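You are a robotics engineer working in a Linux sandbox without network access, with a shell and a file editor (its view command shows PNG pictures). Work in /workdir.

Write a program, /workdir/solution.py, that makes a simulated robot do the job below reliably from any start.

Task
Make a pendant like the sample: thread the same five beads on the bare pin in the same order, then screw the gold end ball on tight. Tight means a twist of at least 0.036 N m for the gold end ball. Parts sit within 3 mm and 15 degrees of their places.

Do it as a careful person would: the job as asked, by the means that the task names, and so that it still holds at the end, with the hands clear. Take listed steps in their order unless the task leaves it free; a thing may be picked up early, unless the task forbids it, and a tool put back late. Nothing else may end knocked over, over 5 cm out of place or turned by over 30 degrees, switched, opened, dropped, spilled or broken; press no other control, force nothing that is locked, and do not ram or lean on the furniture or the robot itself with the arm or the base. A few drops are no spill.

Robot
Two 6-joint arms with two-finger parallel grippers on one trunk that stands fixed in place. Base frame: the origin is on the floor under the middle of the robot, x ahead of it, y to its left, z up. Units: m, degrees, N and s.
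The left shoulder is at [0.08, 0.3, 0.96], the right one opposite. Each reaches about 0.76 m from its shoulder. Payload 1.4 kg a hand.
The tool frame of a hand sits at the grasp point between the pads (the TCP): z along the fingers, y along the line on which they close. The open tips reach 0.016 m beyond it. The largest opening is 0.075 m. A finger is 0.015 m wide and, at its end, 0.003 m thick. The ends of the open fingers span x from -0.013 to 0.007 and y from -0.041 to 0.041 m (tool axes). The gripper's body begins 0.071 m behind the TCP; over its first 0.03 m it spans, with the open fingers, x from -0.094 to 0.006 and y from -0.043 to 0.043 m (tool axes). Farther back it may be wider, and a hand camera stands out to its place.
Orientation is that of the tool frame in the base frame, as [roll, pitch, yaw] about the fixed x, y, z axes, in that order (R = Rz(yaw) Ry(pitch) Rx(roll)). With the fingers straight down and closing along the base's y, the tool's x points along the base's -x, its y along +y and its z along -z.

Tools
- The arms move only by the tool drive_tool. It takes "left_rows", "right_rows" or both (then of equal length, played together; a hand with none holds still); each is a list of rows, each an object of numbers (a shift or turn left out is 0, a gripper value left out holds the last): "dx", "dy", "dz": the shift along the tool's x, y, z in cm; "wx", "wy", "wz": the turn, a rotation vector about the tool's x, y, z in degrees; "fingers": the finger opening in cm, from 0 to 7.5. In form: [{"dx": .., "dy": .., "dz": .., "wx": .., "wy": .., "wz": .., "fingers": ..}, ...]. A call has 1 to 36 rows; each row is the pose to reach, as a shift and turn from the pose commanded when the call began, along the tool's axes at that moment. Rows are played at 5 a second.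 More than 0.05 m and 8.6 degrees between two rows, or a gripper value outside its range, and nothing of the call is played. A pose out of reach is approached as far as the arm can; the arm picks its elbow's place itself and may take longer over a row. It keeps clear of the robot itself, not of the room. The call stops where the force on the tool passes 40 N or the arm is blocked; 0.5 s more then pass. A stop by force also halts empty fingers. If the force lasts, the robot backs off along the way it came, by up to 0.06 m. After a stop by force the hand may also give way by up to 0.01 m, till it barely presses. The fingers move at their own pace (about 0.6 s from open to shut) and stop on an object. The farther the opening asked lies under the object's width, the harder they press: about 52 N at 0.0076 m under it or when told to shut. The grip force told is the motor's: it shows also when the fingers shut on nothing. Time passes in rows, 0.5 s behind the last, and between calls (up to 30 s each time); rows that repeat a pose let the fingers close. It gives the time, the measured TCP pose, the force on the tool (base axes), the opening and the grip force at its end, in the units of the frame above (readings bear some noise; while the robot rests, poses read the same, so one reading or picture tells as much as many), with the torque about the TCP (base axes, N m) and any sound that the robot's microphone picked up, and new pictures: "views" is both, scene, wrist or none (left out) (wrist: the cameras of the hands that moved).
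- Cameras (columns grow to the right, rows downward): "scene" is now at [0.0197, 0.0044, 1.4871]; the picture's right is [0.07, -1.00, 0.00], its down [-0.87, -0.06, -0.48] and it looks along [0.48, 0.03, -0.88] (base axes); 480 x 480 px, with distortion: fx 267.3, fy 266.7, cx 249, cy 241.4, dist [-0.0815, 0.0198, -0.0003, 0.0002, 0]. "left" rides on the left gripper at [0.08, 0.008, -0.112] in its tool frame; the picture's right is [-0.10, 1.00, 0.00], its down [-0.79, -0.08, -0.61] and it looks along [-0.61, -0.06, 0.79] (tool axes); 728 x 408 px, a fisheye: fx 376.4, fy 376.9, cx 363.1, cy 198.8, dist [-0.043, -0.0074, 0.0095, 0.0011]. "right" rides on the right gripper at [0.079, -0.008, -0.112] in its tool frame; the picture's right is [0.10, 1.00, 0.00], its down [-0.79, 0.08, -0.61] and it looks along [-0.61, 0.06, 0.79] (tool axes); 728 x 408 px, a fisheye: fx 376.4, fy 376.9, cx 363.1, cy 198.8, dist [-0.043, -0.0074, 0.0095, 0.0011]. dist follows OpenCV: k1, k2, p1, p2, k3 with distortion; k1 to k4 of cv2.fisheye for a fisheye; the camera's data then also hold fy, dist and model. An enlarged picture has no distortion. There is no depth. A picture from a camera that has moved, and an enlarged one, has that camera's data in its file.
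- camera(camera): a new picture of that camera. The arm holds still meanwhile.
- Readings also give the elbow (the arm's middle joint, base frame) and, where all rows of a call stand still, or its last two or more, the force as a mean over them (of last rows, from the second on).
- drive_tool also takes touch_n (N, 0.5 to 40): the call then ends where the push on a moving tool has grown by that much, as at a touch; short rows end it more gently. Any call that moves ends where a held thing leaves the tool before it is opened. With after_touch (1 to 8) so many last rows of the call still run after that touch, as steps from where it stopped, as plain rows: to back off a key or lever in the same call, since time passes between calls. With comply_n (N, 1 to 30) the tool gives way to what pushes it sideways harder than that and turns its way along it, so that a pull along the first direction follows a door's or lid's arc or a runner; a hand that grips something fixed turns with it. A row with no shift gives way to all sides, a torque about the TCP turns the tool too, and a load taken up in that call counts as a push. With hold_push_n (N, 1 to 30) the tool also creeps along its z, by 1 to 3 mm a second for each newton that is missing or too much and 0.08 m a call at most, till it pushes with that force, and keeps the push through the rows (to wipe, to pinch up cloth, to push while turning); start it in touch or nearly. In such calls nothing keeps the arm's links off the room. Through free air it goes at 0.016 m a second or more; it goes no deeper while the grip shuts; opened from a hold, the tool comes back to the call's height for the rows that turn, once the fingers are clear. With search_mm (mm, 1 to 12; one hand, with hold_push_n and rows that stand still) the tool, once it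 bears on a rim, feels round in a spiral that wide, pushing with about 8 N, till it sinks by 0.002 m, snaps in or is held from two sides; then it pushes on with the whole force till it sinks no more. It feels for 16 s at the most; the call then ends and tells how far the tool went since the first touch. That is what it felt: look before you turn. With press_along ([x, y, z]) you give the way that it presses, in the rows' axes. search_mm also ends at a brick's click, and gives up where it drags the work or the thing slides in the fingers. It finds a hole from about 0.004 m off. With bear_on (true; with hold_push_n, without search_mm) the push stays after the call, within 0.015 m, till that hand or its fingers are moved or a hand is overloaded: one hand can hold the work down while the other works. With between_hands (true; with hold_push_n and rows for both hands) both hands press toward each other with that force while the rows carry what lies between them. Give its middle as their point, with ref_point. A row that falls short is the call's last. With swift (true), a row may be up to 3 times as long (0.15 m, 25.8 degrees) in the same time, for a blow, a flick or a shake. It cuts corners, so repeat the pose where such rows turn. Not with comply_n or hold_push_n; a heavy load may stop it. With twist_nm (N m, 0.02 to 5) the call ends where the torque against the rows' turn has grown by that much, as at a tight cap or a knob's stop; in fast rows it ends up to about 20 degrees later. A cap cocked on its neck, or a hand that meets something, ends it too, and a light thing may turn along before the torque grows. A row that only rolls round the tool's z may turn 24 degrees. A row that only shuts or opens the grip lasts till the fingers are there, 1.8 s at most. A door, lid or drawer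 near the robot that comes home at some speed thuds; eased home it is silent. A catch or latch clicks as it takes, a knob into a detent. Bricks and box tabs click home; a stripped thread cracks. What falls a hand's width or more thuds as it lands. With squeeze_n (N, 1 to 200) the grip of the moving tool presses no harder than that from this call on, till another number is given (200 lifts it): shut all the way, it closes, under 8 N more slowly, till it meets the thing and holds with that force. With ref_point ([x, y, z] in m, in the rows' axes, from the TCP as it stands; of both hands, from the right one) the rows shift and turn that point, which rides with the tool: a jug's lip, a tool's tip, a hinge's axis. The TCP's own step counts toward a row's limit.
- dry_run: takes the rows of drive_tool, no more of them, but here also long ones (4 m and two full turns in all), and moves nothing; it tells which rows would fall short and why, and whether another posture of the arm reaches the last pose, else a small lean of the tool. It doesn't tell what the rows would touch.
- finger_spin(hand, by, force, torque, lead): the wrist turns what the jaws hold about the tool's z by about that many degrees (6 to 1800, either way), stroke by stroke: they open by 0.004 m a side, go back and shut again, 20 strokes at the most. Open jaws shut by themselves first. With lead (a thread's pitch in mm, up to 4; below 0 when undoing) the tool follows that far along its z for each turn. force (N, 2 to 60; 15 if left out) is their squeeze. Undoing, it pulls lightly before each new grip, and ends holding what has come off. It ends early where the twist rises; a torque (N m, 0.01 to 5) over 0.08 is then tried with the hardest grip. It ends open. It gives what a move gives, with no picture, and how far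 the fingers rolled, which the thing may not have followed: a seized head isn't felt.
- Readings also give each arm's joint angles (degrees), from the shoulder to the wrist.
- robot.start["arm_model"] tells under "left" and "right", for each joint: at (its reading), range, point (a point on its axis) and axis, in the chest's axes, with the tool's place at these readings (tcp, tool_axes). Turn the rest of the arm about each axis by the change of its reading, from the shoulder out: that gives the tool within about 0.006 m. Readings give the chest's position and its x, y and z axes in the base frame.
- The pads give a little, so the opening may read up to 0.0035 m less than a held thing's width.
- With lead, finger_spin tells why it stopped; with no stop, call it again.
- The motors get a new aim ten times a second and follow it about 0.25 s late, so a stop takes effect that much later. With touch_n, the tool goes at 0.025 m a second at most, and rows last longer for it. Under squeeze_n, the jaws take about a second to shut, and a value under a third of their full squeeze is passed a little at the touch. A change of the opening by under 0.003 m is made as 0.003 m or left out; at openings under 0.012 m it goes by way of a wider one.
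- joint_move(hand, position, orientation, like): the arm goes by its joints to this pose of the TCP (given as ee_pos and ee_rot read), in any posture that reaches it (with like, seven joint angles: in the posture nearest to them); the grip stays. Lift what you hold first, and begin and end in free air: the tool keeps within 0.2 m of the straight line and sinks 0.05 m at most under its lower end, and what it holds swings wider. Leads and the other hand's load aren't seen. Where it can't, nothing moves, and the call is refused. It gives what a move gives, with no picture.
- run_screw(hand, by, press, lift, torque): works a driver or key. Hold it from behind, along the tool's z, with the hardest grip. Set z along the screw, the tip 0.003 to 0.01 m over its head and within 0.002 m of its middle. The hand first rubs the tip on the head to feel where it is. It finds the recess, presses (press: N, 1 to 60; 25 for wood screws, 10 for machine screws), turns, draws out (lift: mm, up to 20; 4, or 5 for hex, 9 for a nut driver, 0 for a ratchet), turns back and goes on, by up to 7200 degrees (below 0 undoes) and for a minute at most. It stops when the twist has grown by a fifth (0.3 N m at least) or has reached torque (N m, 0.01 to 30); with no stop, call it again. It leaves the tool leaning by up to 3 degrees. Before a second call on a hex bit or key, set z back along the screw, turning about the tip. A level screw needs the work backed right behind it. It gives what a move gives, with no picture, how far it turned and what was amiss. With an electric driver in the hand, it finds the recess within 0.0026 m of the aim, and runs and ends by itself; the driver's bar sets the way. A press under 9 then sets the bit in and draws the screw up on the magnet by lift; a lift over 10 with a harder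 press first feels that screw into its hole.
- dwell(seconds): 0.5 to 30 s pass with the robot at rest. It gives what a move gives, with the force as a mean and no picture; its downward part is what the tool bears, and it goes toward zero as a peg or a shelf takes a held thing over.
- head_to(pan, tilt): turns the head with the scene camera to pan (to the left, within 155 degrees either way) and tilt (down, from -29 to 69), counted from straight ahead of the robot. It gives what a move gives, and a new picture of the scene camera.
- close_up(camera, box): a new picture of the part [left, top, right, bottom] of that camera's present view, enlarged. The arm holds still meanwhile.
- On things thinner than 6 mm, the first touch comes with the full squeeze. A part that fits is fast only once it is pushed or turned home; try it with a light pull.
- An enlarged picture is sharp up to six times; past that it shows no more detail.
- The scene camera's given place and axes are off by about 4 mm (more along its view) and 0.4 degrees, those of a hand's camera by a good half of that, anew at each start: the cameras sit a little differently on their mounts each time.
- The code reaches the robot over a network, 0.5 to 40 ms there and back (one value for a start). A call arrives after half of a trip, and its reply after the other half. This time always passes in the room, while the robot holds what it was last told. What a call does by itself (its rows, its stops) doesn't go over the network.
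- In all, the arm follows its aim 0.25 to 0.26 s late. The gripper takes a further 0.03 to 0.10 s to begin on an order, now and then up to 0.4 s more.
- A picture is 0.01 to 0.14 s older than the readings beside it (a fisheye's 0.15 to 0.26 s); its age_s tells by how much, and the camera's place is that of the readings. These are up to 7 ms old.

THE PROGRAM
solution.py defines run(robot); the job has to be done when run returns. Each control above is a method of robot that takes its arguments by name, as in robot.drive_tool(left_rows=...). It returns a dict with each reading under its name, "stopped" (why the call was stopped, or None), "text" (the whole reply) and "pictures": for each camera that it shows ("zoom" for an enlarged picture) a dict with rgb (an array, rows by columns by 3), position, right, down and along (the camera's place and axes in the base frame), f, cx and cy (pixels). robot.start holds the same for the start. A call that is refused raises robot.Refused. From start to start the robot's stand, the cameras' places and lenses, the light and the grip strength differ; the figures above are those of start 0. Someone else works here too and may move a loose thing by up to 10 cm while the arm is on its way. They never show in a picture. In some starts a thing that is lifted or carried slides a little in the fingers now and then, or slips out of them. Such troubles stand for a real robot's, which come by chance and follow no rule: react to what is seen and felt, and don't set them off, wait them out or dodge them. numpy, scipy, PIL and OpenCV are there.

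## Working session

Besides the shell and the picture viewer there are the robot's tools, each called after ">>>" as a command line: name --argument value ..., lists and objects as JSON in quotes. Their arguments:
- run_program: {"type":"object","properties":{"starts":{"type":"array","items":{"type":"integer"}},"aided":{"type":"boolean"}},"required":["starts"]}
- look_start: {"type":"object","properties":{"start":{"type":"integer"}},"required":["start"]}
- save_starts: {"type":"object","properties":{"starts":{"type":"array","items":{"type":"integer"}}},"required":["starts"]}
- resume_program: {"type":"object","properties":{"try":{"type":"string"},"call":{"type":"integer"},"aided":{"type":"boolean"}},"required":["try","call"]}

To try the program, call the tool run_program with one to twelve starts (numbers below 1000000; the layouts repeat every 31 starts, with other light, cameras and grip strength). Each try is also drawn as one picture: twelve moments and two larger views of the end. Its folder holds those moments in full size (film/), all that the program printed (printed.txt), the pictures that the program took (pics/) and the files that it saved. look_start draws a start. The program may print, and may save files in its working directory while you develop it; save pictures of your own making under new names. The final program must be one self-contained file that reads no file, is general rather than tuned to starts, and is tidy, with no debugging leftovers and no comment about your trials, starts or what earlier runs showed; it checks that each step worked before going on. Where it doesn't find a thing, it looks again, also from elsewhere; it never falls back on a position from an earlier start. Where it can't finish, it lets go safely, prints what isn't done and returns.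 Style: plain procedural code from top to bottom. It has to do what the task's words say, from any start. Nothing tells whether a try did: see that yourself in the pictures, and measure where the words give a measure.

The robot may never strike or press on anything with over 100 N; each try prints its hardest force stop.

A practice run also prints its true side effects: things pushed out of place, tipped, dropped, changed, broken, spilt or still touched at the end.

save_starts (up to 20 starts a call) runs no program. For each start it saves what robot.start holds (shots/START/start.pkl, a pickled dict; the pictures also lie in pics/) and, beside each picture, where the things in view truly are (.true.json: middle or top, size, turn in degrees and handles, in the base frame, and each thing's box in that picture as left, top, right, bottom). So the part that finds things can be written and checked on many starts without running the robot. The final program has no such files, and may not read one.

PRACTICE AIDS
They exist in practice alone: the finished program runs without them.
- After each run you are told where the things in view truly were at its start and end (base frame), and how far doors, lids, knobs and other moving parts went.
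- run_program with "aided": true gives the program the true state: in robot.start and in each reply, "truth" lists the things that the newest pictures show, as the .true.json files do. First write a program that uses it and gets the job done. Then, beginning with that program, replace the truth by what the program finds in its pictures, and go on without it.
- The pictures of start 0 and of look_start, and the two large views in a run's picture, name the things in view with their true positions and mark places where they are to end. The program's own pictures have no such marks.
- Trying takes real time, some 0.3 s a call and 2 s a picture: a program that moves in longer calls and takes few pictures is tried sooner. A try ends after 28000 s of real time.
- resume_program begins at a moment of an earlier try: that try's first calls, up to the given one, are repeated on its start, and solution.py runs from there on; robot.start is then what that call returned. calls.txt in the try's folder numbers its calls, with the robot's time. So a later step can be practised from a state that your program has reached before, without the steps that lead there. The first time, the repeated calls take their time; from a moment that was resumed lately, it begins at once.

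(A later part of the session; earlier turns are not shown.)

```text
truly, at the end (base frame, m): green glass bead middle [0.426, -0.15, 0.841], turned 139.0 degrees; fluted silver bead middle [0.426, -0.15, 0.851], turned 68.0 degrees; white pearl bead middle [0.426, -0.151, 0.862], turned -21.0 degrees; pink glass bead middle [0.425, -0.15, 0.874], turned -91.0 degrees; black glass bead middle [0.426, -0.15, 0.884], turned 52.0 degrees; gold end ball middle [0.426, -0.15, 0.895], turned -49.0 degrees; sample pendant middle [0.476, -0.285, 0.861], turned -90.0 degrees; red glass bead middle [0.376, -0.215, 0.823], turned -90.0 degrees; bare pendant pin middle [0.426, -0.15, 0.857], turned -91.0 degrees; bead board middle [0.426, -0.15, 0.816], turned -90.0 degrees; terminal enter key middle [0.601, -0.324, 0.827], slid to -0.0 (shut 0.0, open 0.002); terminal zero key middle [0.601, -0.3, 0.827], slid to -0.0 (shut 0.0, open 0.002); terminal clear key middle [0.601, -0.276, 0.827], slid to -0.0 (shut 0.0, open 0.002); terminal nine key middle [0.622, -0.324, 0.827], slid to -0.0 (shut 0.0, open 0.002); terminal eight key middle [0.622, -0.3, 0.827], slid to -0.0 (shut 0.0, open 0.002); terminal seven key middle [0.622, -0.276, 0.827], slid to -0.0 (shut 0.0, open 0.002)
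truly, parts that move: terminal zero key slides from 0 (shut) to 2 (open) mm: -0 at the start, -0 to -0 on the way, -0 at the end; terminal enter key slides from 0 (shut) to 2 (open) mm: -0 at the start, -0 to -0 on the way, -0 at the end; terminal clear key slides from 0 (shut) to 2 (open) mm: -0 at the start, -0 to -0 on the way, -0 at the end; terminal eight key slides from 0 (shut) to 2 (open) mm: -0 at the start, -0 to -0 on the way, -0 at the end; terminal nine key slides from 0 (shut) to 2 (open) mm: -0 at the start, -0 to -0 on the way, -0 at the end; terminal seven key slides from 0 (shut) to 2 (open) mm: -0 at the start, -0 to -0 on the way, -0 at the end; packing drawer slides from 0 (shut) to 280 (open) mm: 0 at the start, 0 to 0 on the way, 0 at the end; pink ring box lid turns from 0 (shut) to 100 (open) degrees: -0 at the start, -0 to -0 on the way, -0 at the end
The gold ball holds against a twist of 0.10 N m.
Done: green, silver, white, pink, black and the gold ball, screwed tight.

start 600014: the program ran to its end; ended at 882 s after 551 calls; force stops 0; side effects: none; picture: runs/078_start600014/film.png
truly, at the start (base frame, m): green glass bead middle [0.455, 0.11, 0.824], turned -90.0 degrees; fluted silver bead middle [0.375, -0.11, 0.823], turned -90.0 degrees; white pearl bead middle [0.38, 0.155, 0.825], turned -90.0 degrees; pink glass bead middle [0.455, 0.155, 0.824], turned -90.0 degrees; black glass bead middle [0.38, 0.065, 0.823], turned -90.0 degrees; gold end ball middle [0.375, -0.155, 0.826], turned -90.0 degrees; sample pendant middle [0.475, -0.135, 0.861], turned -90.0 degrees; blue glass bead middle [0.38, 0.11, 0.824], turned -90.0 degrees; packing drawer middle [0.503, 0.25, 0.699], slid to 0.0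 (shut 0.0, open 0.28); red glass bead middle [0.375, -0.065, 0.823], turned -90.0 degrees; terminal enter key middle [0.601, -0.174, 0.827], slid to -0.0 (shut 0.0, open 0.002); terminal zero key middle [0.601, -0.15, 0.827], slid to -0.0 (shut 0.0, open 0.002); terminal nine key middle [0.622, -0.174, 0.827], slid to -0.0 (shut 0.0, open 0.002); terminal clear key middle [0.601, -0.126, 0.827], slid to -0.0 (shut 0.0, open 0.002); terminal eight key middle [0.622, -0.15, 0.827], slid to -0.0 (shut 0.0, open 0.002); terminal six key middle [0.643, -0.174, 0.827], slid to -0.0 (shut 0.0, open 0.002)
truly, at the end (base frame, m): green glass bead middle [0.426, 0.0, 0.841], turned -104.0 degrees; fluted silver bead middle [0.426, 0.0, 0.851], turned -104.0 degrees; white pearl bead middle [0.426, 0.001, 0.862], turned -109.0 degrees; pink glass bead middle [0.426, 0.0, 0.874], turned -141.0 degrees; black glass bead middle [0.426, 0.001, 0.884], turned -171.0 degrees; gold end ball middle [0.426, 0.0, 0.895], turned -4.0 degrees; blue glass bead middle [0.381, 0.111, 0.824], turned -90.0 degrees; sample pendant middle [0.475, -0.135, 0.861], turned -90.0 degrees; packing drawer middle [0.503, 0.25, 0.699], slid to 0.0 (shut 0.0, open 0.28); red glass bead middle [0.376, -0.064, 0.823], turned -90.0 degrees; terminal enter key middle [0.601, -0.174, 0.827], slid to -0.0 (shut 0.0, open 0.002); terminal zero key middle [0.601, -0.15, 0.827], slid to -0.0 (shut 0.0, open 0.002); terminal nine key middle [0.622, -0.174, 0.827], slid to -0.0 (shut 0.0, open 0.002); terminal eight key middle [0.622, -0.15, 0.827], slid to -0.0 (shut 0.0, open 0.002); terminal clear key middle [0.601, -0.126, 0.827], slid to -0.0 (shut 0.0, open 0.002); terminal six key middle [0.643, -0.174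, 0.827], slid to -0.0 (shut 0.0, open 0.002)
truly, parts that move: packing drawer slides from 0 (shut) to 280 (open) mm: 0 at the start, 0 to 0 on the way, 0 at the end; terminal enter key slides from 0 (shut) to 2 (open) mm: -0 at the start, -0 to -0 on the way, -0 at the end; terminal zero key slides from 0 (shut) to 2 (open) mm: -0 at the start, -0 to -0 on the way, -0 at the end; terminal nine key slides from 0 (shut) to 2 (open) mm: -0 at the start, -0 to -0 on the way, -0 at the end; terminal clear key slides from 0 (shut) to 2 (open) mm: -0 at the start, -0 to -0 on the way, -0 at the end; terminal eight key slides from 0 (shut) to 2 (open) mm: -0 at the start, -0 to -0 on the way, -0 at the end; terminal six key slides from 0 (shut) to 2 (open) mm: -0 at the start, -0 to -0 on the way, -0 at the end; terminal seven key slides from 0 (shut) to 2 (open) mm: -0 at the start, -0 to -0 on the way, -0 at the end
The gold ball holds against a twist of 0.14 N m.
Done: green, silver, white, pink, black and the gold ball, screwed tight.

start 600018: the program ran to its end; ended at 866 s after 564 calls; force stops 0; side effects: none; picture: runs/078_start600018/film.png
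truly, at the start (base frame, m): green glass bead middle [0.505, 0.01, 0.824], turned -90.0 degrees; fluted silver bead middle [0.425, -0.21, 0.823], turned -90.0 degrees; white pearl bead middle [0.43, 0.055, 0.825], turned -90.0 degrees; pink glass bead middle [0.505, 0.055, 0.824], turned -90.0 degrees; black glass bead middle [0.43, -0.035, 0.823], turned -90.0 degrees; gold end ball middle [0.425, -0.255, 0.826], turned -90.0 degrees; sample pendant middle [0.525, -0.235, 0.861], turned -90.0 degrees; red glass bead middle [0.425, -0.165, 0.823], turned -90.0 degrees; bare pendant pin middle [0.475, -0.1, 0.857], turned -90.0 degrees; bead board middle [0.475, -0.1, 0.816], turned -90.0 degrees; terminal enter key middle [0.651, -0.274, 0.827], slid to -0.0 (shut 0.0, open 0.002); terminal zero key middle [0.651, -0.25, 0.827], slid to -0.0 (shut 0.0, open 0.002); terminal clear key middle [0.651, -0.226, 0.827], slid to -0.0 (shut 0.0, open 0.002); terminal nine key middle [0.672, -0.274, 0.827], slid to -0.0 (shut 0.0, open 0.002); terminal eight key middle [0.672, -0.25, 0.827], slid to -0.0 (shut 0.0, open 0.002); packing drawer middle [0.553, 0.15, 0.699], slid to 0.0 (shut 0.0, open 0.28)
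truly, at the end (base frame, m): green glass bead middle [0.475, -0.1, 0.841], turned -151.0 degrees; fluted silver bead middle [0.476, -0.1, 0.851], turned -172.0 degrees; white pearl bead middle [0.476, -0.1, 0.862], turned 114.0 degrees; pink glass bead middle [0.476, -0.1, 0.874], turned 112.0 degrees; black glass bead middle [0.476, -0.1, 0.884], turned 40.0 degrees; gold end ball middle [0.476, -0.1, 0.895], turned -6.0 degrees; sample pendant middle [0.525, -0.235, 0.861], turned -90.0 degrees; red glass bead middle [0.426, -0.165, 0.823], turned -90.0 degrees; bare pendant pin middle [0.476, -0.1, 0.857], turned -92.0 degrees; bead board middle [0.476, -0.1, 0.816], turned -90.0 degrees; terminal enter key middle [0.651, -0.274, 0.827], slid to -0.0 (shut 0.0, open 0.002); terminal zero key middle [0.651, -0.25, 0.827], slid to -0.0 (shut 0.0, open 0.002); terminal nine key middle [0.672, -0.274, 0.827], slid to -0.0 (shut 0.0, open 0.002); terminal clear key middle [0.651, -0.226, 0.827], slid to -0.0 (shut 0.0, open 0.002); terminal eight key middle [0.672, -0.25, 0.827], slid to -0.0 (shut 0.0, open 0.002); terminal six key middle [0.693, -0.274, 0.827], slid to -0.0 (shut 0.0, open 0.002)
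truly, parts that move: terminal enter key slides from 0 (shut) to 2 (open) mm: -0 at the start, -0 to -0 on the way, -0 at the end; terminal zero key slides from 0 (shut) to 2 (open) mm: -0 at the start, -0 to -0 on the way, -0 at the end; terminal clear key slides from 0 (shut) to 2 (open) mm: -0 at the start, -0 to -0 on the way, -0 at the end; terminal nine key slides from 0 (shut) to 2 (open) mm: -0 at the start, -0 to -0 on the way, -0 at the end; terminal eight key slides from 0 (shut) to 2 (open) mm: -0 at the start, -0 to -0 on the way, -0 at the end; packing drawer slides from 0 (shut) to 280 (open) mm: 0 at the start, 0 to 0 on the way, 0 at the end; terminal seven key slides from 0 (shut) to 2 (open) mm: -0 at the start, -0 to -0 on the way, -0 at the end; pink ring box lid turns from 0 (shut) to 100 (open) degrees: -0 at the start, -0 to -0 on the way, -0 at the end
The gold ball holds against a twist of 0.14 N m.
Done: green, silver, white, pink, black and the gold ball, screwed tight.

start 600004: the program ran to its end; ended at 1085 s after 697 calls; force stops 0; side effects: none; picture: runs/078_start600004/film.png
truly, at the start (base frame, m): green glass bead middle [0.505, 0.11, 0.824], turned -90.0 degrees; fluted silver bead middle [0.425, -0.11, 0.823], turned -90.0 degrees; white pearl bead middle [0.43, 0.155, 0.825], turned -90.0 degrees; pink glass bead middle [0.505, 0.155, 0.824], turned -90.0 degrees; black glass bead middle [0.43, 0.065, 0.823], turned -90.0 degrees; gold end ball middle [0.425, -0.155, 0.826], turned -90.0 degrees; blue glass bead middle [0.43, 0.11, 0.824], turned -90.0 degrees; sample pendant middle [0.525, -0.135, 0.861], turned -90.0 degrees; red glass bead middle [0.425, -0.065, 0.823], turned -90.0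 degrees; packing drawer middle [0.553, 0.25, 0.699], slid to 0.0 (shut 0.0, open 0.28); terminal enter key middle [0.651, -0.174, 0.827], slid to -0.0 (shut 0.0, open 0.002); terminal zero key middle [0.651, -0.15, 0.827], slid to -0.0 (shut 0.0, open 0.002); terminal nine key middle [0.672, -0.174, 0.827], slid to -0.0 (shut 0.0, open 0.002); bare pendant pin middle [0.475, 0.0, 0.857], turned -90.0 degrees; terminal clear key middle [0.651, -0.126, 0.827], slid to -0.0 (shut 0.0, open 0.002); bead board middle [0.475, 0.0, 0.816], turned -90.0 degrees
truly, at the end (base frame, m): green glass bead middle [0.475, 0.0, 0.841], turned 133.0 degrees; fluted silver bead middle [0.476, 0.0, 0.851], turned 78.0 degrees; white pearl bead middle [0.476, 0.0, 0.862], turned 14.0 degrees; pink glass bead middle [0.476, 0.0, 0.874], turned -24.0 degrees; black glass bead middle [0.476, 0.0, 0.884], turned 118.0 degrees; gold end ball middle [0.475, 0.0, 0.895], turned -1.0 degrees; sample pendant middle [0.525, -0.135, 0.861], turned -90.0 degrees; blue glass bead middle [0.43, 0.11, 0.824], turned -90.0 degrees; red glass bead middle [0.425, -0.065, 0.823], turned -90.0 degrees; packing drawer middle [0.553, 0.25, 0.699], slid to 0.0 (shut 0.0, open 0.28); terminal enter key middle [0.651, -0.174, 0.827], slid to -0.0 (shut 0.0, open 0.002); terminal zero key middle [0.651, -0.15, 0.827], slid to -0.0 (shut 0.0, open 0.002); terminal nine key middle [0.672, -0.174, 0.827], slid to -0.0 (shut 0.0, open 0.002); bare pendant pin middle [0.475, 0.0, 0.857], turned -92.0 degrees
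truly, parts that move: packing drawer slides from 0 (shut) to 280 (open) mm: 0 at the start, 0 to 0 on the way, 0 at the end; terminal enter key slides from 0 (shut) to 2 (open) mm: -0 at the start, -0 to -0 on the way, -0 at the end; terminal zero key slides from 0 (shut) to 2 (open) mm: -0 at the start, -0 to -0 on the way, -0 at the end; terminal nine key slides from 0 (shut) to 2 (open) mm: -0 at the start, -0 to -0 on the way, -0 at the end; terminal clear key slides from 0 (shut) to 2 (open) mm: -0 at the start, -0 to -0 on the way, -0 at the end; terminal eight key slides from 0 (shut) to 2 (open) mm: -0 at the start, -0 to -0 on the way, -0 at the end; terminal six key slides from 0 (shut) to 2 (open) mm: -0 at the start, -0 to -0 on the way, -0 at the end; terminal seven key slides from 0 (shut) to 2 (open) mm: -0 at the start, -0 to -0 on the way, -0 at the end
The gold ball holds against a twist of 0.13 N m.
Done: green, silver, white, pink, black and the gold ball, screwed tight.

start 610001: the program ran to its end; ended at 1009 s after 635 calls; force stops 0; side effects: none; picture: runs/078_start610001/film.png
truly, at the start (base frame, m): green glass bead middle [0.455, 0.06, 0.824], turned -90.0 degrees; fluted silver bead middle [0.375, -0.16, 0.823], turned -90.0 degrees; white pearl bead middle [0.38, 0.105, 0.825], turned -90.0 degrees; pink glass bead middle [0.455, 0.105, 0.824], turned -90.0 degrees; black glass bead middle [0.38, 0.015, 0.823], turned -90.0 degrees; gold end ball middle [0.375, -0.205, 0.826], turned -90.0 degrees; sample pendant middle [0.475, -0.185, 0.861], turned -90.0 degrees; red glass bead middle [0.375, -0.115, 0.823], turned -90.0 degrees; terminal enter key middle [0.601, -0.224, 0.827], slid to -0.0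 (shut 0.0, open 0.002); terminal zero key middle [0.601, -0.2, 0.827], slid to -0.0 (shut 0.0, open 0.002); packing drawer middle [0.503, 0.2, 0.699], slid to 0.0 (shut 0.0, open 0.28); terminal nine key middle [0.622, -0.224, 0.827], slid to -0.0 (shut 0.0, open 0.002); terminal clear key middle [0.601, -0.176, 0.827], slid to -0.0 (shut 0.0, open 0.002); blue glass bead middle [0.38, 0.06, 0.824], turned -90.0 degrees; terminal eight key middle [0.622, -0.2, 0.827], slid to -0.0 (shut 0.0, open 0.002); bare pendant pin middle [0.425, -0.05, 0.857], turned -90.0 degrees
truly, at the end (base frame, m): green glass bead middle [0.427, -0.049, 0.841], turned -103.0 degrees; fluted silver bead middle [0.427, -0.049, 0.851], turned -109.0 degrees; white pearl bead middle [0.426, -0.049, 0.862], turned -112.0 degrees; pink glass bead middle [0.427, -0.049, 0.874], turned -135.0 degrees; black glass bead middle [0.428, -0.049, 0.884], turned 98.0 degrees; gold end ball middle [0.427, -0.05, 0.895], turned -6.0 degrees; sample pendant middle [0.475, -0.186, 0.861], turned -91.0 degrees; red glass bead middle [0.376, -0.114, 0.823], turned -91.0 degrees; terminal enter key middle [0.601, -0.224, 0.827], slid to -0.0 (shut 0.0, open 0.002); terminal zero key middle [0.601, -0.2, 0.827], slid to -0.0 (shut 0.0, open 0.002); terminal nine key middle [0.622, -0.224, 0.827], slid to -0.0 (shut 0.0, open 0.002); terminal clear key middle [0.601, -0.176, 0.827], slid to -0.0 (shut 0.0, open 0.002); blue glass bead middle [0.384, 0.061, 0.824], turned -91.0 degrees; terminal eight key middle [0.622, -0.2, 0.827], slid to -0.0 (shut 0.0, open 0.002); terminal six key middle [0.643, -0.224, 0.827], slid to -0.0 (shut 0.0, open 0.002); packing drawer middle [0.503, 0.2, 0.699], slid to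 0.0 (shut 0.0, open 0.28)
truly, parts that move: terminal enter key slides from 0 (shut) to 2 (open) mm: -0 at the start, -0 to -0 on the way, -0 at the end; terminal zero key slides from 0 (shut) to 2 (open) mm: -0 at the start, -0 to -0 on the way, -0 at the end; packing drawer slides from 0 (shut) to 280 (open) mm: 0 at the start, 0 to 0 on the way, 0 at the end; terminal nine key slides from 0 (shut) to 2 (open) mm: -0 at the start, -0 to -0 on the way, -0 at the end; terminal clear key slides from 0 (shut) to 2 (open) mm: -0 at the start, -0 to -0 on the way, -0 at the end; terminal eight key slides from 0 (shut) to 2 (open) mm: -0 at the start, -0 to -0 on the way, -0 at the end; terminal seven key slides from 0 (shut) to 2 (open) mm: -0 at the start, -0 to -0 on the way, -0 at the end; terminal six key slides from 0 (shut) to 2 (open) mm: -0 at the start, -0 to -0 on the way, -0 at the end
The gold ball holds against a twist of 0.18 N m.
Done: green, silver, white, pink, black and the gold ball, screwed tight.

start 600010: the program ran to its end; ended at 968 s after 607 calls; force stops 0; side effects: none; picture: runs/078_start600010/film.png
truly, at the start (base frame, m): green glass bead middle [0.455, 0.06, 0.824], turned -90.0 degrees; fluted silver bead middle [0.375, -0.16, 0.823], turned -90.0 degrees; white pearl bead middle [0.38, 0.105, 0.825], turned -90.0 degrees; pink glass bead middle [0.455, 0.105, 0.824], turned -90.0 degrees; black glass bead middle [0.38, 0.015, 0.823], turned -90.0 degrees; gold end ball middle [0.375, -0.205, 0.826], turned -90.0 degrees; sample pendant middle [0.475, -0.185, 0.861], turned -90.0 degrees; red glass bead middle [0.375, -0.115, 0.823], turned -90.0 degrees; terminal enter key middle [0.601,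 -0.224, 0.827], slid to -0.0 (shut 0.0, open 0.002); terminal zero key middle [0.601, -0.2, 0.827], slid to -0.0 (shut 0.0, open 0.002); packing drawer middle [0.503, 0.2, 0.699], slid to 0.0 (shut 0.0, open 0.28); terminal nine key middle [0.622, -0.224, 0.827], slid to -0.0 (shut 0.0, open 0.002); blue glass bead middle [0.38, 0.06, 0.824], turned -90.0 degrees; terminal clear key middle [0.601, -0.176, 0.827], slid to -0.0 (shut 0.0, open 0.002); terminal eight key middle [0.622, -0.2, 0.827], slid to -0.0 (shut 0.0, open 0.002); bare pendant pin middle [0.425, -0.05, 0.857], turned -90.0 degrees
truly, at the end (base frame, m): green glass bead middle [0.426, -0.049, 0.841], turned -109.0 degrees; fluted silver bead middle [0.426, -0.05, 0.851], turned -114.0 degrees; white pearl bead middle [0.426, -0.049, 0.862], turned -139.0 degrees; pink glass bead middle [0.426, -0.049, 0.874], turned -175.0 degrees; black glass bead middle [0.426, -0.05, 0.884], turned -12.0 degrees; gold end ball middle [0.426, -0.05, 0.895], turned -9.0 degrees; sample pendant middle [0.475, -0.185, 0.861], turned -90.0 degrees; red glass bead middle [0.376, -0.114, 0.823], turned -90.0 degrees; terminal enter key middle [0.601, -0.224, 0.827], slid to -0.0 (shut 0.0, open 0.002); terminal zero key middle [0.601, -0.2, 0.827], slid to -0.0 (shut 0.0, open 0.002); terminal nine key middle [0.622, -0.224, 0.827], slid to -0.0 (shut 0.0, open 0.002); blue glass bead middle [0.381, 0.06, 0.824], turned -90.0 degrees; terminal clear key middle [0.601, -0.176, 0.827], slid to -0.0 (shut 0.0, open 0.002); terminal eight key middle [0.622, -0.2, 0.827], slid to -0.0 (shut 0.0, open 0.002); bare pendant pin middle [0.426, -0.05, 0.857], turned -92.0 degrees; terminal six key middle [0.643, -0.224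, 0.827], slid to -0.0 (shut 0.0, open 0.002)
truly, parts that move: terminal enter key slides from 0 (shut) to 2 (open) mm: -0 at the start, -0 to -0 on the way, -0 at the end; terminal zero key slides from 0 (shut) to 2 (open) mm: -0 at the start, -0 to -0 on the way, -0 at the end; packing drawer slides from 0 (shut) to 280 (open) mm: 0 at the start, 0 to 0 on the way, 0 at the end; terminal nine key slides from 0 (shut) to 2 (open) mm: -0 at the start, -0 to -0 on the way, -0 at the end; terminal clear key slides from 0 (shut) to 2 (open) mm: -0 at the start, -0 to -0 on the way, -0 at the end; terminal eight key slides from 0 (shut) to 2 (open) mm: -0 at the start, -0 to -0 on the way, -0 at the end; terminal six key slides from 0 (shut) to 2 (open) mm: -0 at the start, -0 to -0 on the way, -0 at the end; terminal seven key slides from 0 (shut) to 2 (open) mm: -0 at the start, -0 to -0 on the way, -0 at the end
The gold ball holds against a twist of 0.07 N m.
Done: green, silver, white, pink, black and the gold ball, screwed tight.
```

```bash
cd /workdir; wc -l /tmp/replay.txt; pgrep -f t_replay; grep -c OK /tmp/replay.txt; grep BAD /tmp/replay.txt; python3 - <<'E'
import re,numpy as np
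R=[]
for l in open('/tmp/replay.txt'):
    m=re.search(r'(\[.*?\]) (OK|BAD) (\w+) (\S+) holder (\S+) bead (\w+) (\S+) stack (\S+) \[(\S+), (\S+)\]',l)
    if m: R.append((m.group(1)!='[0, 0, 0]',*[float(m.group(i)) for i in (4,5,7,8,9,10)]))
R=np.array(R); R=np.c_[R,R[:,6]-R[:,5]]
np.set_printoptions(precision=2,suppress=True)
print('err holder bead ball misfit second margin')
for c in (0,1): print(c,(R[:,0]==c).sum(),'min',R[R[:,0]==c,1:].min(0),'max',R[R[:,0]==c,1:].max(0))
E
```

```text
123 /tmp/replay.txt
15672
123
err holder bead ball misfit second margin
0 62 min [0.6  0.51 0.32 0.32 0.21 0.61 0.18] max [2.9  0.75 0.53 0.55 0.74 1.04 0.49]
1 61 min [0.6  0.51 0.32 0.32 0.21 0.61 0.19] max [2.9  0.75 0.52 0.55 0.76 1.05 0.5 ]
```

```bash
cd /workdir && pkill -f t_replay; cmp solution.py final_v11.py && echo "solution.py is v11"
```

```text
solution.py is v11
```

>>> run_program --starts '[837348,610004,630020,600017,600003,610017,630003,600016,610002,630019,610016,630013]'

```text
start 837348: the program ran to its end; ended at 1215 s after 774 calls; force stops 0; side effects: none; picture: runs/079_start837348/film.png
truly, at the start (base frame, m): green glass bead middle [0.555, 0.11, 0.824], turned -90.0 degrees; fluted silver bead middle [0.475, -0.11, 0.823], turned -90.0 degrees; white pearl bead middle [0.48, 0.155, 0.825], turned -90.0 degrees; pink glass bead middle [0.555, 0.155, 0.824], turned -90.0 degrees; black glass bead middle [0.48, 0.065, 0.823], turned -90.0 degrees; gold end ball middle [0.475, -0.155, 0.826], turned -90.0 degrees; blue glass bead middle [0.48, 0.11, 0.824], turned -90.0 degrees; sample pendant middle [0.575, -0.135, 0.861], turned -90.0 degrees; red glass bead middle [0.475, -0.065, 0.823], turned -90.0 degrees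; packing drawer middle [0.603, 0.25, 0.699], slid to 0.0 (shut 0.0, open 0.28); bare pendant pin middle [0.525, 0.0, 0.857], turned -90.0 degrees; bead board middle [0.525, 0.0, 0.816], turned -90.0 degrees; terminal enter key middle [0.701, -0.174, 0.827], slid to -0.0 (shut 0.0, open 0.002); terminal zero key middle [0.701, -0.15, 0.827], slid to -0.0 (shut 0.0, open 0.002); terminal clear key middle [0.701, -0.126, 0.827], slid to -0.0 (shut 0.0, open 0.002); card terminal middle [0.775, -0.15, 0.813], turned -90.0 degrees
truly, at the end (base frame, m): green glass bead middle [0.526, 0.001, 0.841], turned -106.0 degrees; fluted silver bead middle [0.526, 0.001, 0.851], turned -106.0 degrees; white pearl bead middle [0.526, 0.001, 0.862], turned -125.0 degrees; pink glass bead middle [0.526, 0.001, 0.874], turned -147.0 degrees; black glass bead middle [0.526, 0.001, 0.884], turned -138.0 degrees; gold end ball middle [0.526, 0.0, 0.895], turned 1.0 degrees; blue glass bead middle [0.481, 0.11, 0.824], turned -90.0 degrees; sample pendant middle [0.575, -0.135, 0.861], turned -90.0 degrees; red glass bead middle [0.475, -0.065, 0.823], turned -90.0 degrees; packing drawer middle [0.603, 0.25, 0.699], slid to 0.0 (shut 0.0, open 0.28)
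truly, parts that move: packing drawer slides from 0 (shut) to 280 (open) mm: 0 at the start, 0 to 0 on the way, 0 at the end; terminal enter key slides from 0 (shut) to 2 (open) mm: -0 at the start, -0 to -0 on the way, -0 at the end; terminal zero key slides from 0 (shut) to 2 (open) mm: -0 at the start, -0 to -0 on the way, -0 at the end; terminal clear key slides from 0 (shut) to 2 (open) mm: -0 at the start, -0 to -0 on the way, -0 at the end; terminal seven key slides from 0 (shut) to 2 (open) mm: -0 at the start, -0 to -0 on the way, -0 at the end; terminal eight key slides from 0 (shut) to 2 (open) mm: -0 at the start, -0 to -0 on the way, -0 at the end; pink ring box lid turns from 0 (shut) to 100 (open) degrees: -0 at the start, -0 to -0 on the way, -0 at the end; terminal nine key slides from 0 (shut) to 2 (open) mm: -0 at the start, -0 to -0 on the way, -0 at the end
The gold ball holds against a twist of 0.15 N m.
Done: green, silver, white, pink, black and the gold ball, screwed tight.

start 610004: the program ran to its end; ended at 1030 s after 650 calls; force stops 0; side effects: none; picture: runs/079_start610004/film.png
truly, at the start (base frame, m): green glass bead middle [0.505, 0.11, 0.824], turned -90.0 degrees; fluted silver bead middle [0.425, -0.11, 0.823], turned -90.0 degrees; white pearl bead middle [0.43, 0.155, 0.825], turned -90.0 degrees; pink glass bead middle [0.505, 0.155, 0.824], turned -90.0 degrees; black glass bead middle [0.43, 0.065, 0.823], turned -90.0 degrees; gold end ball middle [0.425, -0.155, 0.826], turned -90.0 degrees; blue glass bead middle [0.43, 0.11, 0.824], turned -90.0 degrees; sample pendant middle [0.525, -0.135, 0.861], turned -90.0 degrees; red glass bead middle [0.425, -0.065, 0.823], turned -90.0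 degrees; packing drawer middle [0.553, 0.25, 0.699], slid to 0.0 (shut 0.0, open 0.28); terminal enter key middle [0.651, -0.174, 0.827], slid to -0.0 (shut 0.0, open 0.002); terminal zero key middle [0.651, -0.15, 0.827], slid to -0.0 (shut 0.0, open 0.002); terminal nine key middle [0.672, -0.174, 0.827], slid to -0.0 (shut 0.0, open 0.002); bare pendant pin middle [0.475, 0.0, 0.857], turned -90.0 degrees; terminal clear key middle [0.651, -0.126, 0.827], slid to -0.0 (shut 0.0, open 0.002); bead board middle [0.475, 0.0, 0.816], turned -90.0 degrees
truly, at the end (base frame, m): green glass bead middle [0.476, 0.0, 0.841], turned -103.0 degrees; fluted silver bead middle [0.476, 0.0, 0.851], turned -91.0 degrees; white pearl bead middle [0.476, 0.0, 0.862], turned -112.0 degrees; pink glass bead middle [0.476, 0.0, 0.874], turned -130.0 degrees; black glass bead middle [0.476, 0.0, 0.884], turned -115.0 degrees; gold end ball middle [0.476, 0.0, 0.895], turned -1.0 degrees; blue glass bead middle [0.431, 0.11, 0.824], turned -90.0 degrees; sample pendant middle [0.525, -0.135, 0.861], turned -90.0 degrees; red glass bead middle [0.425, -0.065, 0.823], turned -90.0 degrees; packing drawer middle [0.553, 0.25, 0.699], slid to 0.0 (shut 0.0, open 0.28); terminal enter key middle [0.651, -0.174, 0.827], slid to -0.0 (shut 0.0, open 0.002); terminal zero key middle [0.651, -0.15, 0.827], slid to -0.0 (shut 0.0, open 0.002); terminal nine key middle [0.672, -0.174, 0.827], slid to -0.0 (shut 0.0, open 0.002)
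truly, parts that move: packing drawer slides from 0 (shut) to 280 (open) mm: 0 at the start, 0 to 0 on the way, 0 at the end; terminal enter key slides from 0 (shut) to 2 (open) mm: -0 at the start, -0 to -0 on the way, -0 at the end; terminal zero key slides from 0 (shut) to 2 (open) mm: -0 at the start, -0 to -0 on the way, -0 at the end; terminal nine key slides from 0 (shut) to 2 (open) mm: -0 at the start, -0 to -0 on the way, -0 at the end; terminal clear key slides from 0 (shut) to 2 (open) mm: -0 at the start, -0 to -0 on the way, -0 at the end; terminal eight key slides from 0 (shut) to 2 (open) mm: -0 at the start, -0 to -0 on the way, -0 at the end; terminal six key slides from 0 (shut) to 2 (open) mm: -0 at the start, -0 to -0 on the way, -0 at the end; terminal seven key slides from 0 (shut) to 2 (open) mm: -0 at the start, -0 to -0 on the way, -0 at the end
The gold ball holds against a twist of 0.07 N m.
Done: green, silver, white, pink, black and the gold ball, screwed tight.

start 630020: the program ran to its end; ended at 951 s after 593 calls; force stops 0; side effects: none; picture: runs/079_start630020/film.png
truly, at the start (base frame, m): green glass bead middle [0.555, 0.11, 0.824], turned -90.0 degrees; fluted silver bead middle [0.475, -0.11, 0.823], turned -90.0 degrees; white pearl bead middle [0.48, 0.155, 0.825], turned -90.0 degrees; pink glass bead middle [0.555, 0.155, 0.824], turned -90.0 degrees; black glass bead middle [0.48, 0.065, 0.823], turned -90.0 degrees; gold end ball middle [0.475, -0.155, 0.826], turned -90.0 degrees; blue glass bead middle [0.48, 0.11, 0.824], turned -90.0 degrees; sample pendant middle [0.575, -0.135, 0.861], turned -90.0 degrees; red glass bead middle [0.475, -0.065, 0.823], turned -90.0 degrees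; packing drawer middle [0.603, 0.25, 0.699], slid to 0.0 (shut 0.0, open 0.28); bare pendant pin middle [0.525, 0.0, 0.857], turned -90.0 degrees; bead board middle [0.525, 0.0, 0.816], turned -90.0 degrees; terminal enter key middle [0.701, -0.174, 0.827], slid to -0.0 (shut 0.0, open 0.002); terminal zero key middle [0.701, -0.15, 0.827], slid to -0.0 (shut 0.0, open 0.002); terminal nine key middle [0.722, -0.174, 0.827], slid to -0.0 (shut 0.0, open 0.002); terminal clear key middle [0.701, -0.126, 0.827], slid to -0.0 (shut 0.0, open 0.002)
truly, at the end (base frame, m): green glass bead middle [0.525, 0.001, 0.841], turned -103.0 degrees; fluted silver bead middle [0.525, 0.001, 0.851], turned -95.0 degrees; white pearl bead middle [0.525, 0.001, 0.862], turned -108.0 degrees; pink glass bead middle [0.525, 0.001, 0.874], turned -118.0 degrees; black glass bead middle [0.526, 0.0, 0.884], turned -106.0 degrees; gold end ball middle [0.525, 0.0, 0.895], turned 84.0 degrees; blue glass bead middle [0.48, 0.11, 0.824], turned -90.0 degrees; sample pendant middle [0.575, -0.135, 0.861], turned -90.0 degrees; red glass bead middle [0.475, -0.065, 0.823], turned -90.0 degrees; packing drawer middle [0.603, 0.25, 0.699], slid to 0.0 (shut 0.0, open 0.28)
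truly, parts that move: packing drawer slides from 0 (shut) to 280 (open) mm: 0 at the start, 0 to 0 on the way, 0 at the end; terminal enter key slides from 0 (shut) to 2 (open) mm: -0 at the start, -0 to -0 on the way, -0 at the end; terminal zero key slides from 0 (shut) to 2 (open) mm: -0 at the start, -0 to -0 on the way, -0 at the end; terminal nine key slides from 0 (shut) to 2 (open) mm: -0 at the start, -0 to -0 on the way, -0 at the end; terminal clear key slides from 0 (shut) to 2 (open) mm: -0 at the start, -0 to -0 on the way, -0 at the end; terminal eight key slides from 0 (shut) to 2 (open) mm: -0 at the start, -0 to -0 on the way, -0 at the end; terminal seven key slides from 0 (shut) to 2 (open) mm: -0 at the start, -0 to -0 on the way, -0 at the end; pink ring box lid turns from 0 (shut) to 100 (open) degrees: -0 at the start, -0 to -0 on the way, -0 at the end
The gold ball holds against a twist of 0.10 N m.
Done: green, silver, white, pink, black and the gold ball, screwed tight.

start 600017: the program ran to its end; ended at 866 s after 556 calls; force stops 0; side effects: none; picture: runs/079_start600017/film.png
truly, at the start (base frame, m): green glass bead middle [0.455, -0.04, 0.824], turned -90.0 degrees; fluted silver bead middle [0.375, -0.26, 0.823], turned -90.0 degrees; white pearl bead middle [0.38, 0.005, 0.825], turned -90.0 degrees; pink glass bead middle [0.455, 0.005, 0.824], turned -90.0 degrees; black glass bead middle [0.38, -0.085, 0.823], turned -90.0 degrees; gold end ball middle [0.375, -0.305, 0.826], turned -90.0 degrees; sample pendant middle [0.475, -0.285, 0.861], turned -90.0 degrees; red glass bead middle [0.375, -0.215, 0.823], turned -90.0 degrees; bare pendant pin middle [0.425, -0.15, 0.857], turned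 -90.0 degrees; bead board middle [0.425, -0.15, 0.816], turned -90.0 degrees; terminal zero key middle [0.601, -0.3, 0.827], slid to -0.0 (shut 0.0, open 0.002); terminal enter key middle [0.601, -0.324, 0.827], slid to -0.0 (shut 0.0, open 0.002); terminal clear key middle [0.601, -0.276, 0.827], slid to -0.0 (shut 0.0, open 0.002); terminal eight key middle [0.622, -0.3, 0.827], slid to -0.0 (shut 0.0, open 0.002); terminal nine key middle [0.622, -0.324, 0.827], slid to -0.0 (shut 0.0, open 0.002); terminal seven key middle [0.622, -0.276, 0.827], slid to -0.0 (shut 0.0, open 0.002)
truly, at the end (base frame, m): green glass bead middle [0.428, -0.149, 0.841], turned -111.0 degrees; fluted silver bead middle [0.428, -0.15, 0.851], turned -115.0 degrees; white pearl bead middle [0.428, -0.149, 0.862], turned -161.0 degrees; pink glass bead middle [0.428, -0.149, 0.874], turned -161.0 degrees; black glass bead middle [0.428, -0.149, 0.884], turned -88.0 degrees; gold end ball middle [0.428, -0.149, 0.895], turned 22.0 degrees; sample pendant middle [0.476, -0.285, 0.861], turned -91.0 degrees; red glass bead middle [0.378, -0.213, 0.823], turned -91.0 degrees; bare pendant pin middle [0.428, -0.149, 0.857], turned -92.0 degrees; terminal enter key middle [0.601, -0.324, 0.827], slid to -0.0 (shut 0.0, open 0.002); bead board middle [0.428, -0.149, 0.816], turned -91.0 degrees; terminal zero key middle [0.601, -0.3, 0.827], slid to -0.0 (shut 0.0, open 0.002); terminal clear key middle [0.601, -0.276, 0.827], slid to -0.0 (shut 0.0, open 0.002); terminal nine key middle [0.622, -0.324, 0.827], slid to -0.0 (shut 0.0, open 0.002); terminal eight key middle [0.622, -0.3, 0.827], slid to -0.0 (shut 0.0, open 0.002); terminal seven key middle [0.622, -0.276, 0.827], slid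 to -0.0 (shut 0.0, open 0.002)
truly, parts that move: terminal zero key slides from 0 (shut) to 2 (open) mm: -0 at the start, -0 to -0 on the way, -0 at the end; terminal enter key slides from 0 (shut) to 2 (open) mm: -0 at the start, -0 to -0 on the way, -0 at the end; terminal clear key slides from 0 (shut) to 2 (open) mm: -0 at the start, -0 to -0 on the way, -0 at the end; terminal eight key slides from 0 (shut) to 2 (open) mm: -0 at the start, -0 to -0 on the way, -0 at the end; terminal nine key slides from 0 (shut) to 2 (open) mm: -0 at the start, -0 to -0 on the way, -0 at the end; terminal seven key slides from 0 (shut) to 2 (open) mm: -0 at the start, -0 to -0 on the way, -0 at the end; packing drawer slides from 0 (shut) to 280 (open) mm: 0 at the start, 0 to 0 on the way, 0 at the end; pink ring box lid turns from 0 (shut) to 100 (open) degrees: -0 at the start, -0 to -0 on the way, -0 at the end
The gold ball holds against a twist of 0.07 N m.
Done: green, silver, white, pink, black and the gold ball, screwed tight.

start 600003: the program ran to its end; ended at 985 s after 629 calls; force stops 0; side effects: none; picture: runs/079_start600003/film.png
truly, at the start (base frame, m): green glass bead middle [0.505, 0.11, 0.824], turned -90.0 degrees; fluted silver bead middle [0.425, -0.11, 0.823], turned -90.0 degrees; white pearl bead middle [0.43, 0.155, 0.825], turned -90.0 degrees; pink glass bead middle [0.505, 0.155, 0.824], turned -90.0 degrees; black glass bead middle [0.43, 0.065, 0.823], turned -90.0 degrees; gold end ball middle [0.425, -0.155, 0.826], turned -90.0 degrees; blue glass bead middle [0.43, 0.11, 0.824], turned -90.0 degrees; sample pendant middle [0.525, -0.135, 0.861], turned -90.0 degrees; red glass bead middle [0.425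, -0.065, 0.823], turned -90.0 degrees; packing drawer middle [0.553, 0.25, 0.699], slid to 0.0 (shut 0.0, open 0.28); terminal enter key middle [0.651, -0.174, 0.827], slid to -0.0 (shut 0.0, open 0.002); terminal zero key middle [0.651, -0.15, 0.827], slid to -0.0 (shut 0.0, open 0.002); terminal nine key middle [0.672, -0.174, 0.827], slid to -0.0 (shut 0.0, open 0.002); terminal clear key middle [0.651, -0.126, 0.827], slid to -0.0 (shut 0.0, open 0.002); bare pendant pin middle [0.475, 0.0, 0.857], turned -90.0 degrees; bead board middle [0.475, 0.0, 0.816], turned -90.0 degrees
truly, at the end (base frame, m): green glass bead middle [0.476, 0.001, 0.841], turned -110.0 degrees; fluted silver bead middle [0.476, 0.001, 0.851], turned -110.0 degrees; white pearl bead middle [0.476, 0.001, 0.862], turned -132.0 degrees; pink glass bead middle [0.476, 0.001, 0.874], turned -158.0 degrees; black glass bead middle [0.476, 0.001, 0.884], turned 73.0 degrees; gold end ball middle [0.476, 0.0, 0.895], turned -4.0 degrees; sample pendant middle [0.525, -0.135, 0.861], turned -90.0 degrees; blue glass bead middle [0.432, 0.111, 0.824], turned -90.0 degrees; red glass bead middle [0.426, -0.064, 0.823], turned -90.0 degrees; packing drawer middle [0.553, 0.25, 0.699], slid to 0.0 (shut 0.0, open 0.28); terminal enter key middle [0.651, -0.174, 0.827], slid to -0.0 (shut 0.0, open 0.002); terminal zero key middle [0.651, -0.15, 0.827], slid to -0.0 (shut 0.0, open 0.002); terminal nine key middle [0.672, -0.174, 0.827], slid to -0.0 (shut 0.0, open 0.002); terminal clear key middle [0.651, -0.126, 0.827], slid to -0.0 (shut 0.0, open 0.002); terminal eight key middle [0.672, -0.15, 0.827], slid to -0.0 (shut 0.0, open 0.002); bare pendant pin middle [0.476, 0.0, 0.857], turned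 -92.0 degrees
truly, parts that move: packing drawer slides from 0 (shut) to 280 (open) mm: 0 at the start, 0 to 0 on the way, 0 at the end; terminal enter key slides from 0 (shut) to 2 (open) mm: -0 at the start, -0 to -0 on the way, -0 at the end; terminal zero key slides from 0 (shut) to 2 (open) mm: -0 at the start, -0 to -0 on the way, -0 at the end; terminal nine key slides from 0 (shut) to 2 (open) mm: -0 at the start, -0 to -0 on the way, -0 at the end; terminal clear key slides from 0 (shut) to 2 (open) mm: -0 at the start, -0 to -0 on the way, -0 at the end; terminal eight key slides from 0 (shut) to 2 (open) mm: -0 at the start, -0 to -0 on the way, -0 at the end; terminal six key slides from 0 (shut) to 2 (open) mm: -0 at the start, -0 to -0 on the way, -0 at the end; terminal seven key slides from 0 (shut) to 2 (open) mm: -0 at the start, -0 to -0 on the way, -0 at the end
The gold ball holds against a twist of 0.16 N m.
Done: green, silver, white, pink, black and the gold ball, screwed tight.

start 610017: the program ran to its end; ended at 948 s after 589 calls; force stops 0; side effects: none; picture: runs/079_start610017/film.png
truly, at the start (base frame, m): green glass bead middle [0.505, 0.11, 0.824], turned -90.0 degrees; fluted silver bead middle [0.425, -0.11, 0.823], turned -90.0 degrees; white pearl bead middle [0.43, 0.155, 0.825], turned -90.0 degrees; pink glass bead middle [0.505, 0.155, 0.824], turned -90.0 degrees; black glass bead middle [0.43, 0.065, 0.823], turned -90.0 degrees; gold end ball middle [0.425, -0.155, 0.826], turned -90.0 degrees; blue glass bead middle [0.43, 0.11, 0.824], turned -90.0 degrees; sample pendant middle [0.525, -0.135, 0.861], turned -90.0 degrees; red glass bead middle [0.425, -0.065, 0.823], turned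 -90.0 degrees; packing drawer middle [0.553, 0.25, 0.699], slid to 0.0 (shut 0.0, open 0.28); terminal enter key middle [0.651, -0.174, 0.827], slid to -0.0 (shut 0.0, open 0.002); terminal zero key middle [0.651, -0.15, 0.827], slid to -0.0 (shut 0.0, open 0.002); terminal nine key middle [0.672, -0.174, 0.827], slid to -0.0 (shut 0.0, open 0.002); bare pendant pin middle [0.475, 0.0, 0.857], turned -90.0 degrees; terminal clear key middle [0.651, -0.126, 0.827], slid to -0.0 (shut 0.0, open 0.002); bead board middle [0.475, 0.0, 0.816], turned -90.0 degrees
truly, at the end (base frame, m): green glass bead middle [0.476, 0.001, 0.841], turned -102.0 degrees; fluted silver bead middle [0.476, 0.001, 0.851], turned -103.0 degrees; white pearl bead middle [0.476, 0.001, 0.862], turned -129.0 degrees; pink glass bead middle [0.476, 0.001, 0.874], turned -155.0 degrees; black glass bead middle [0.476, 0.001, 0.884], turned 24.0 degrees; gold end ball middle [0.476, 0.0, 0.895], turned -2.0 degrees; sample pendant middle [0.525, -0.135, 0.861], turned -90.0 degrees; blue glass bead middle [0.431, 0.111, 0.824], turned -90.0 degrees; red glass bead middle [0.426, -0.064, 0.823], turned -90.0 degrees; packing drawer middle [0.553, 0.25, 0.699], slid to 0.0 (shut 0.0, open 0.28); terminal enter key middle [0.651, -0.174, 0.827], slid to -0.0 (shut 0.0, open 0.002); terminal zero key middle [0.651, -0.15, 0.827], slid to -0.0 (shut 0.0, open 0.002); terminal nine key middle [0.672, -0.174, 0.827], slid to -0.0 (shut 0.0, open 0.002); terminal clear key middle [0.651, -0.126, 0.827], slid to -0.0 (shut 0.0, open 0.002); terminal eight key middle [0.672, -0.15, 0.827], slid to -0.0 (shut 0.0, open 0.002); terminal six key middle [0.693, -0.174, 0.827], slid to -0.0 (shut 0.0, open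 0.002)
truly, parts that move: packing drawer slides from 0 (shut) to 280 (open) mm: 0 at the start, 0 to 0 on the way, 0 at the end; terminal enter key slides from 0 (shut) to 2 (open) mm: -0 at the start, -0 to -0 on the way, -0 at the end; terminal zero key slides from 0 (shut) to 2 (open) mm: -0 at the start, -0 to -0 on the way, -0 at the end; terminal nine key slides from 0 (shut) to 2 (open) mm: -0 at the start, -0 to -0 on the way, -0 at the end; terminal clear key slides from 0 (shut) to 2 (open) mm: -0 at the start, -0 to -0 on the way, -0 at the end; terminal eight key slides from 0 (shut) to 2 (open) mm: -0 at the start, -0 to -0 on the way, -0 at the end; terminal six key slides from 0 (shut) to 2 (open) mm: -0 at the start, -0 to -0 on the way, -0 at the end; terminal seven key slides from 0 (shut) to 2 (open) mm: -0 at the start, -0 to -0 on the way, -0 at the end
The gold ball holds against a twist of 0.13 N m.
Done: green, silver, white, pink, black and the gold ball, screwed tight.

start 630003: the program ran to its end; ended at 992 s after 623 calls; force stops 0; side effects: none; picture: runs/079_start630003/film.png
truly, at the start (base frame, m): green glass bead middle [0.405, 0.06, 0.824], turned -90.0 degrees; fluted silver bead middle [0.325, -0.16, 0.823], turned -90.0 degrees; white pearl bead middle [0.33, 0.105, 0.825], turned -90.0 degrees; pink glass bead middle [0.405, 0.105, 0.824], turned -90.0 degrees; black glass bead middle [0.33, 0.015, 0.823], turned -90.0 degrees; gold end ball middle [0.325, -0.205, 0.826], turned -90.0 degrees; sample pendant middle [0.425, -0.185, 0.861], turned -90.0 degrees; terminal enter key middle [0.551, -0.224, 0.827], slid to -0.0 (shut 0.0, open 0.002); terminal zero key middle [0.551, -0.2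, 0.827], slid to -0.0 (shut 0.0, open 0.002); terminal nine key middle [0.572, -0.224, 0.827], slid to -0.0 (shut 0.0, open 0.002); terminal clear key middle [0.551, -0.176, 0.827], slid to -0.0 (shut 0.0, open 0.002); red glass bead middle [0.325, -0.115, 0.823], turned -90.0 degrees; terminal eight key middle [0.572, -0.2, 0.827], slid to -0.0 (shut 0.0, open 0.002); terminal six key middle [0.593, -0.224, 0.827], slid to -0.0 (shut 0.0, open 0.002); terminal seven key middle [0.572, -0.176, 0.827], slid to -0.0 (shut 0.0, open 0.002); packing drawer middle [0.453, 0.2, 0.699], slid to 0.0 (shut 0.0, open 0.28)
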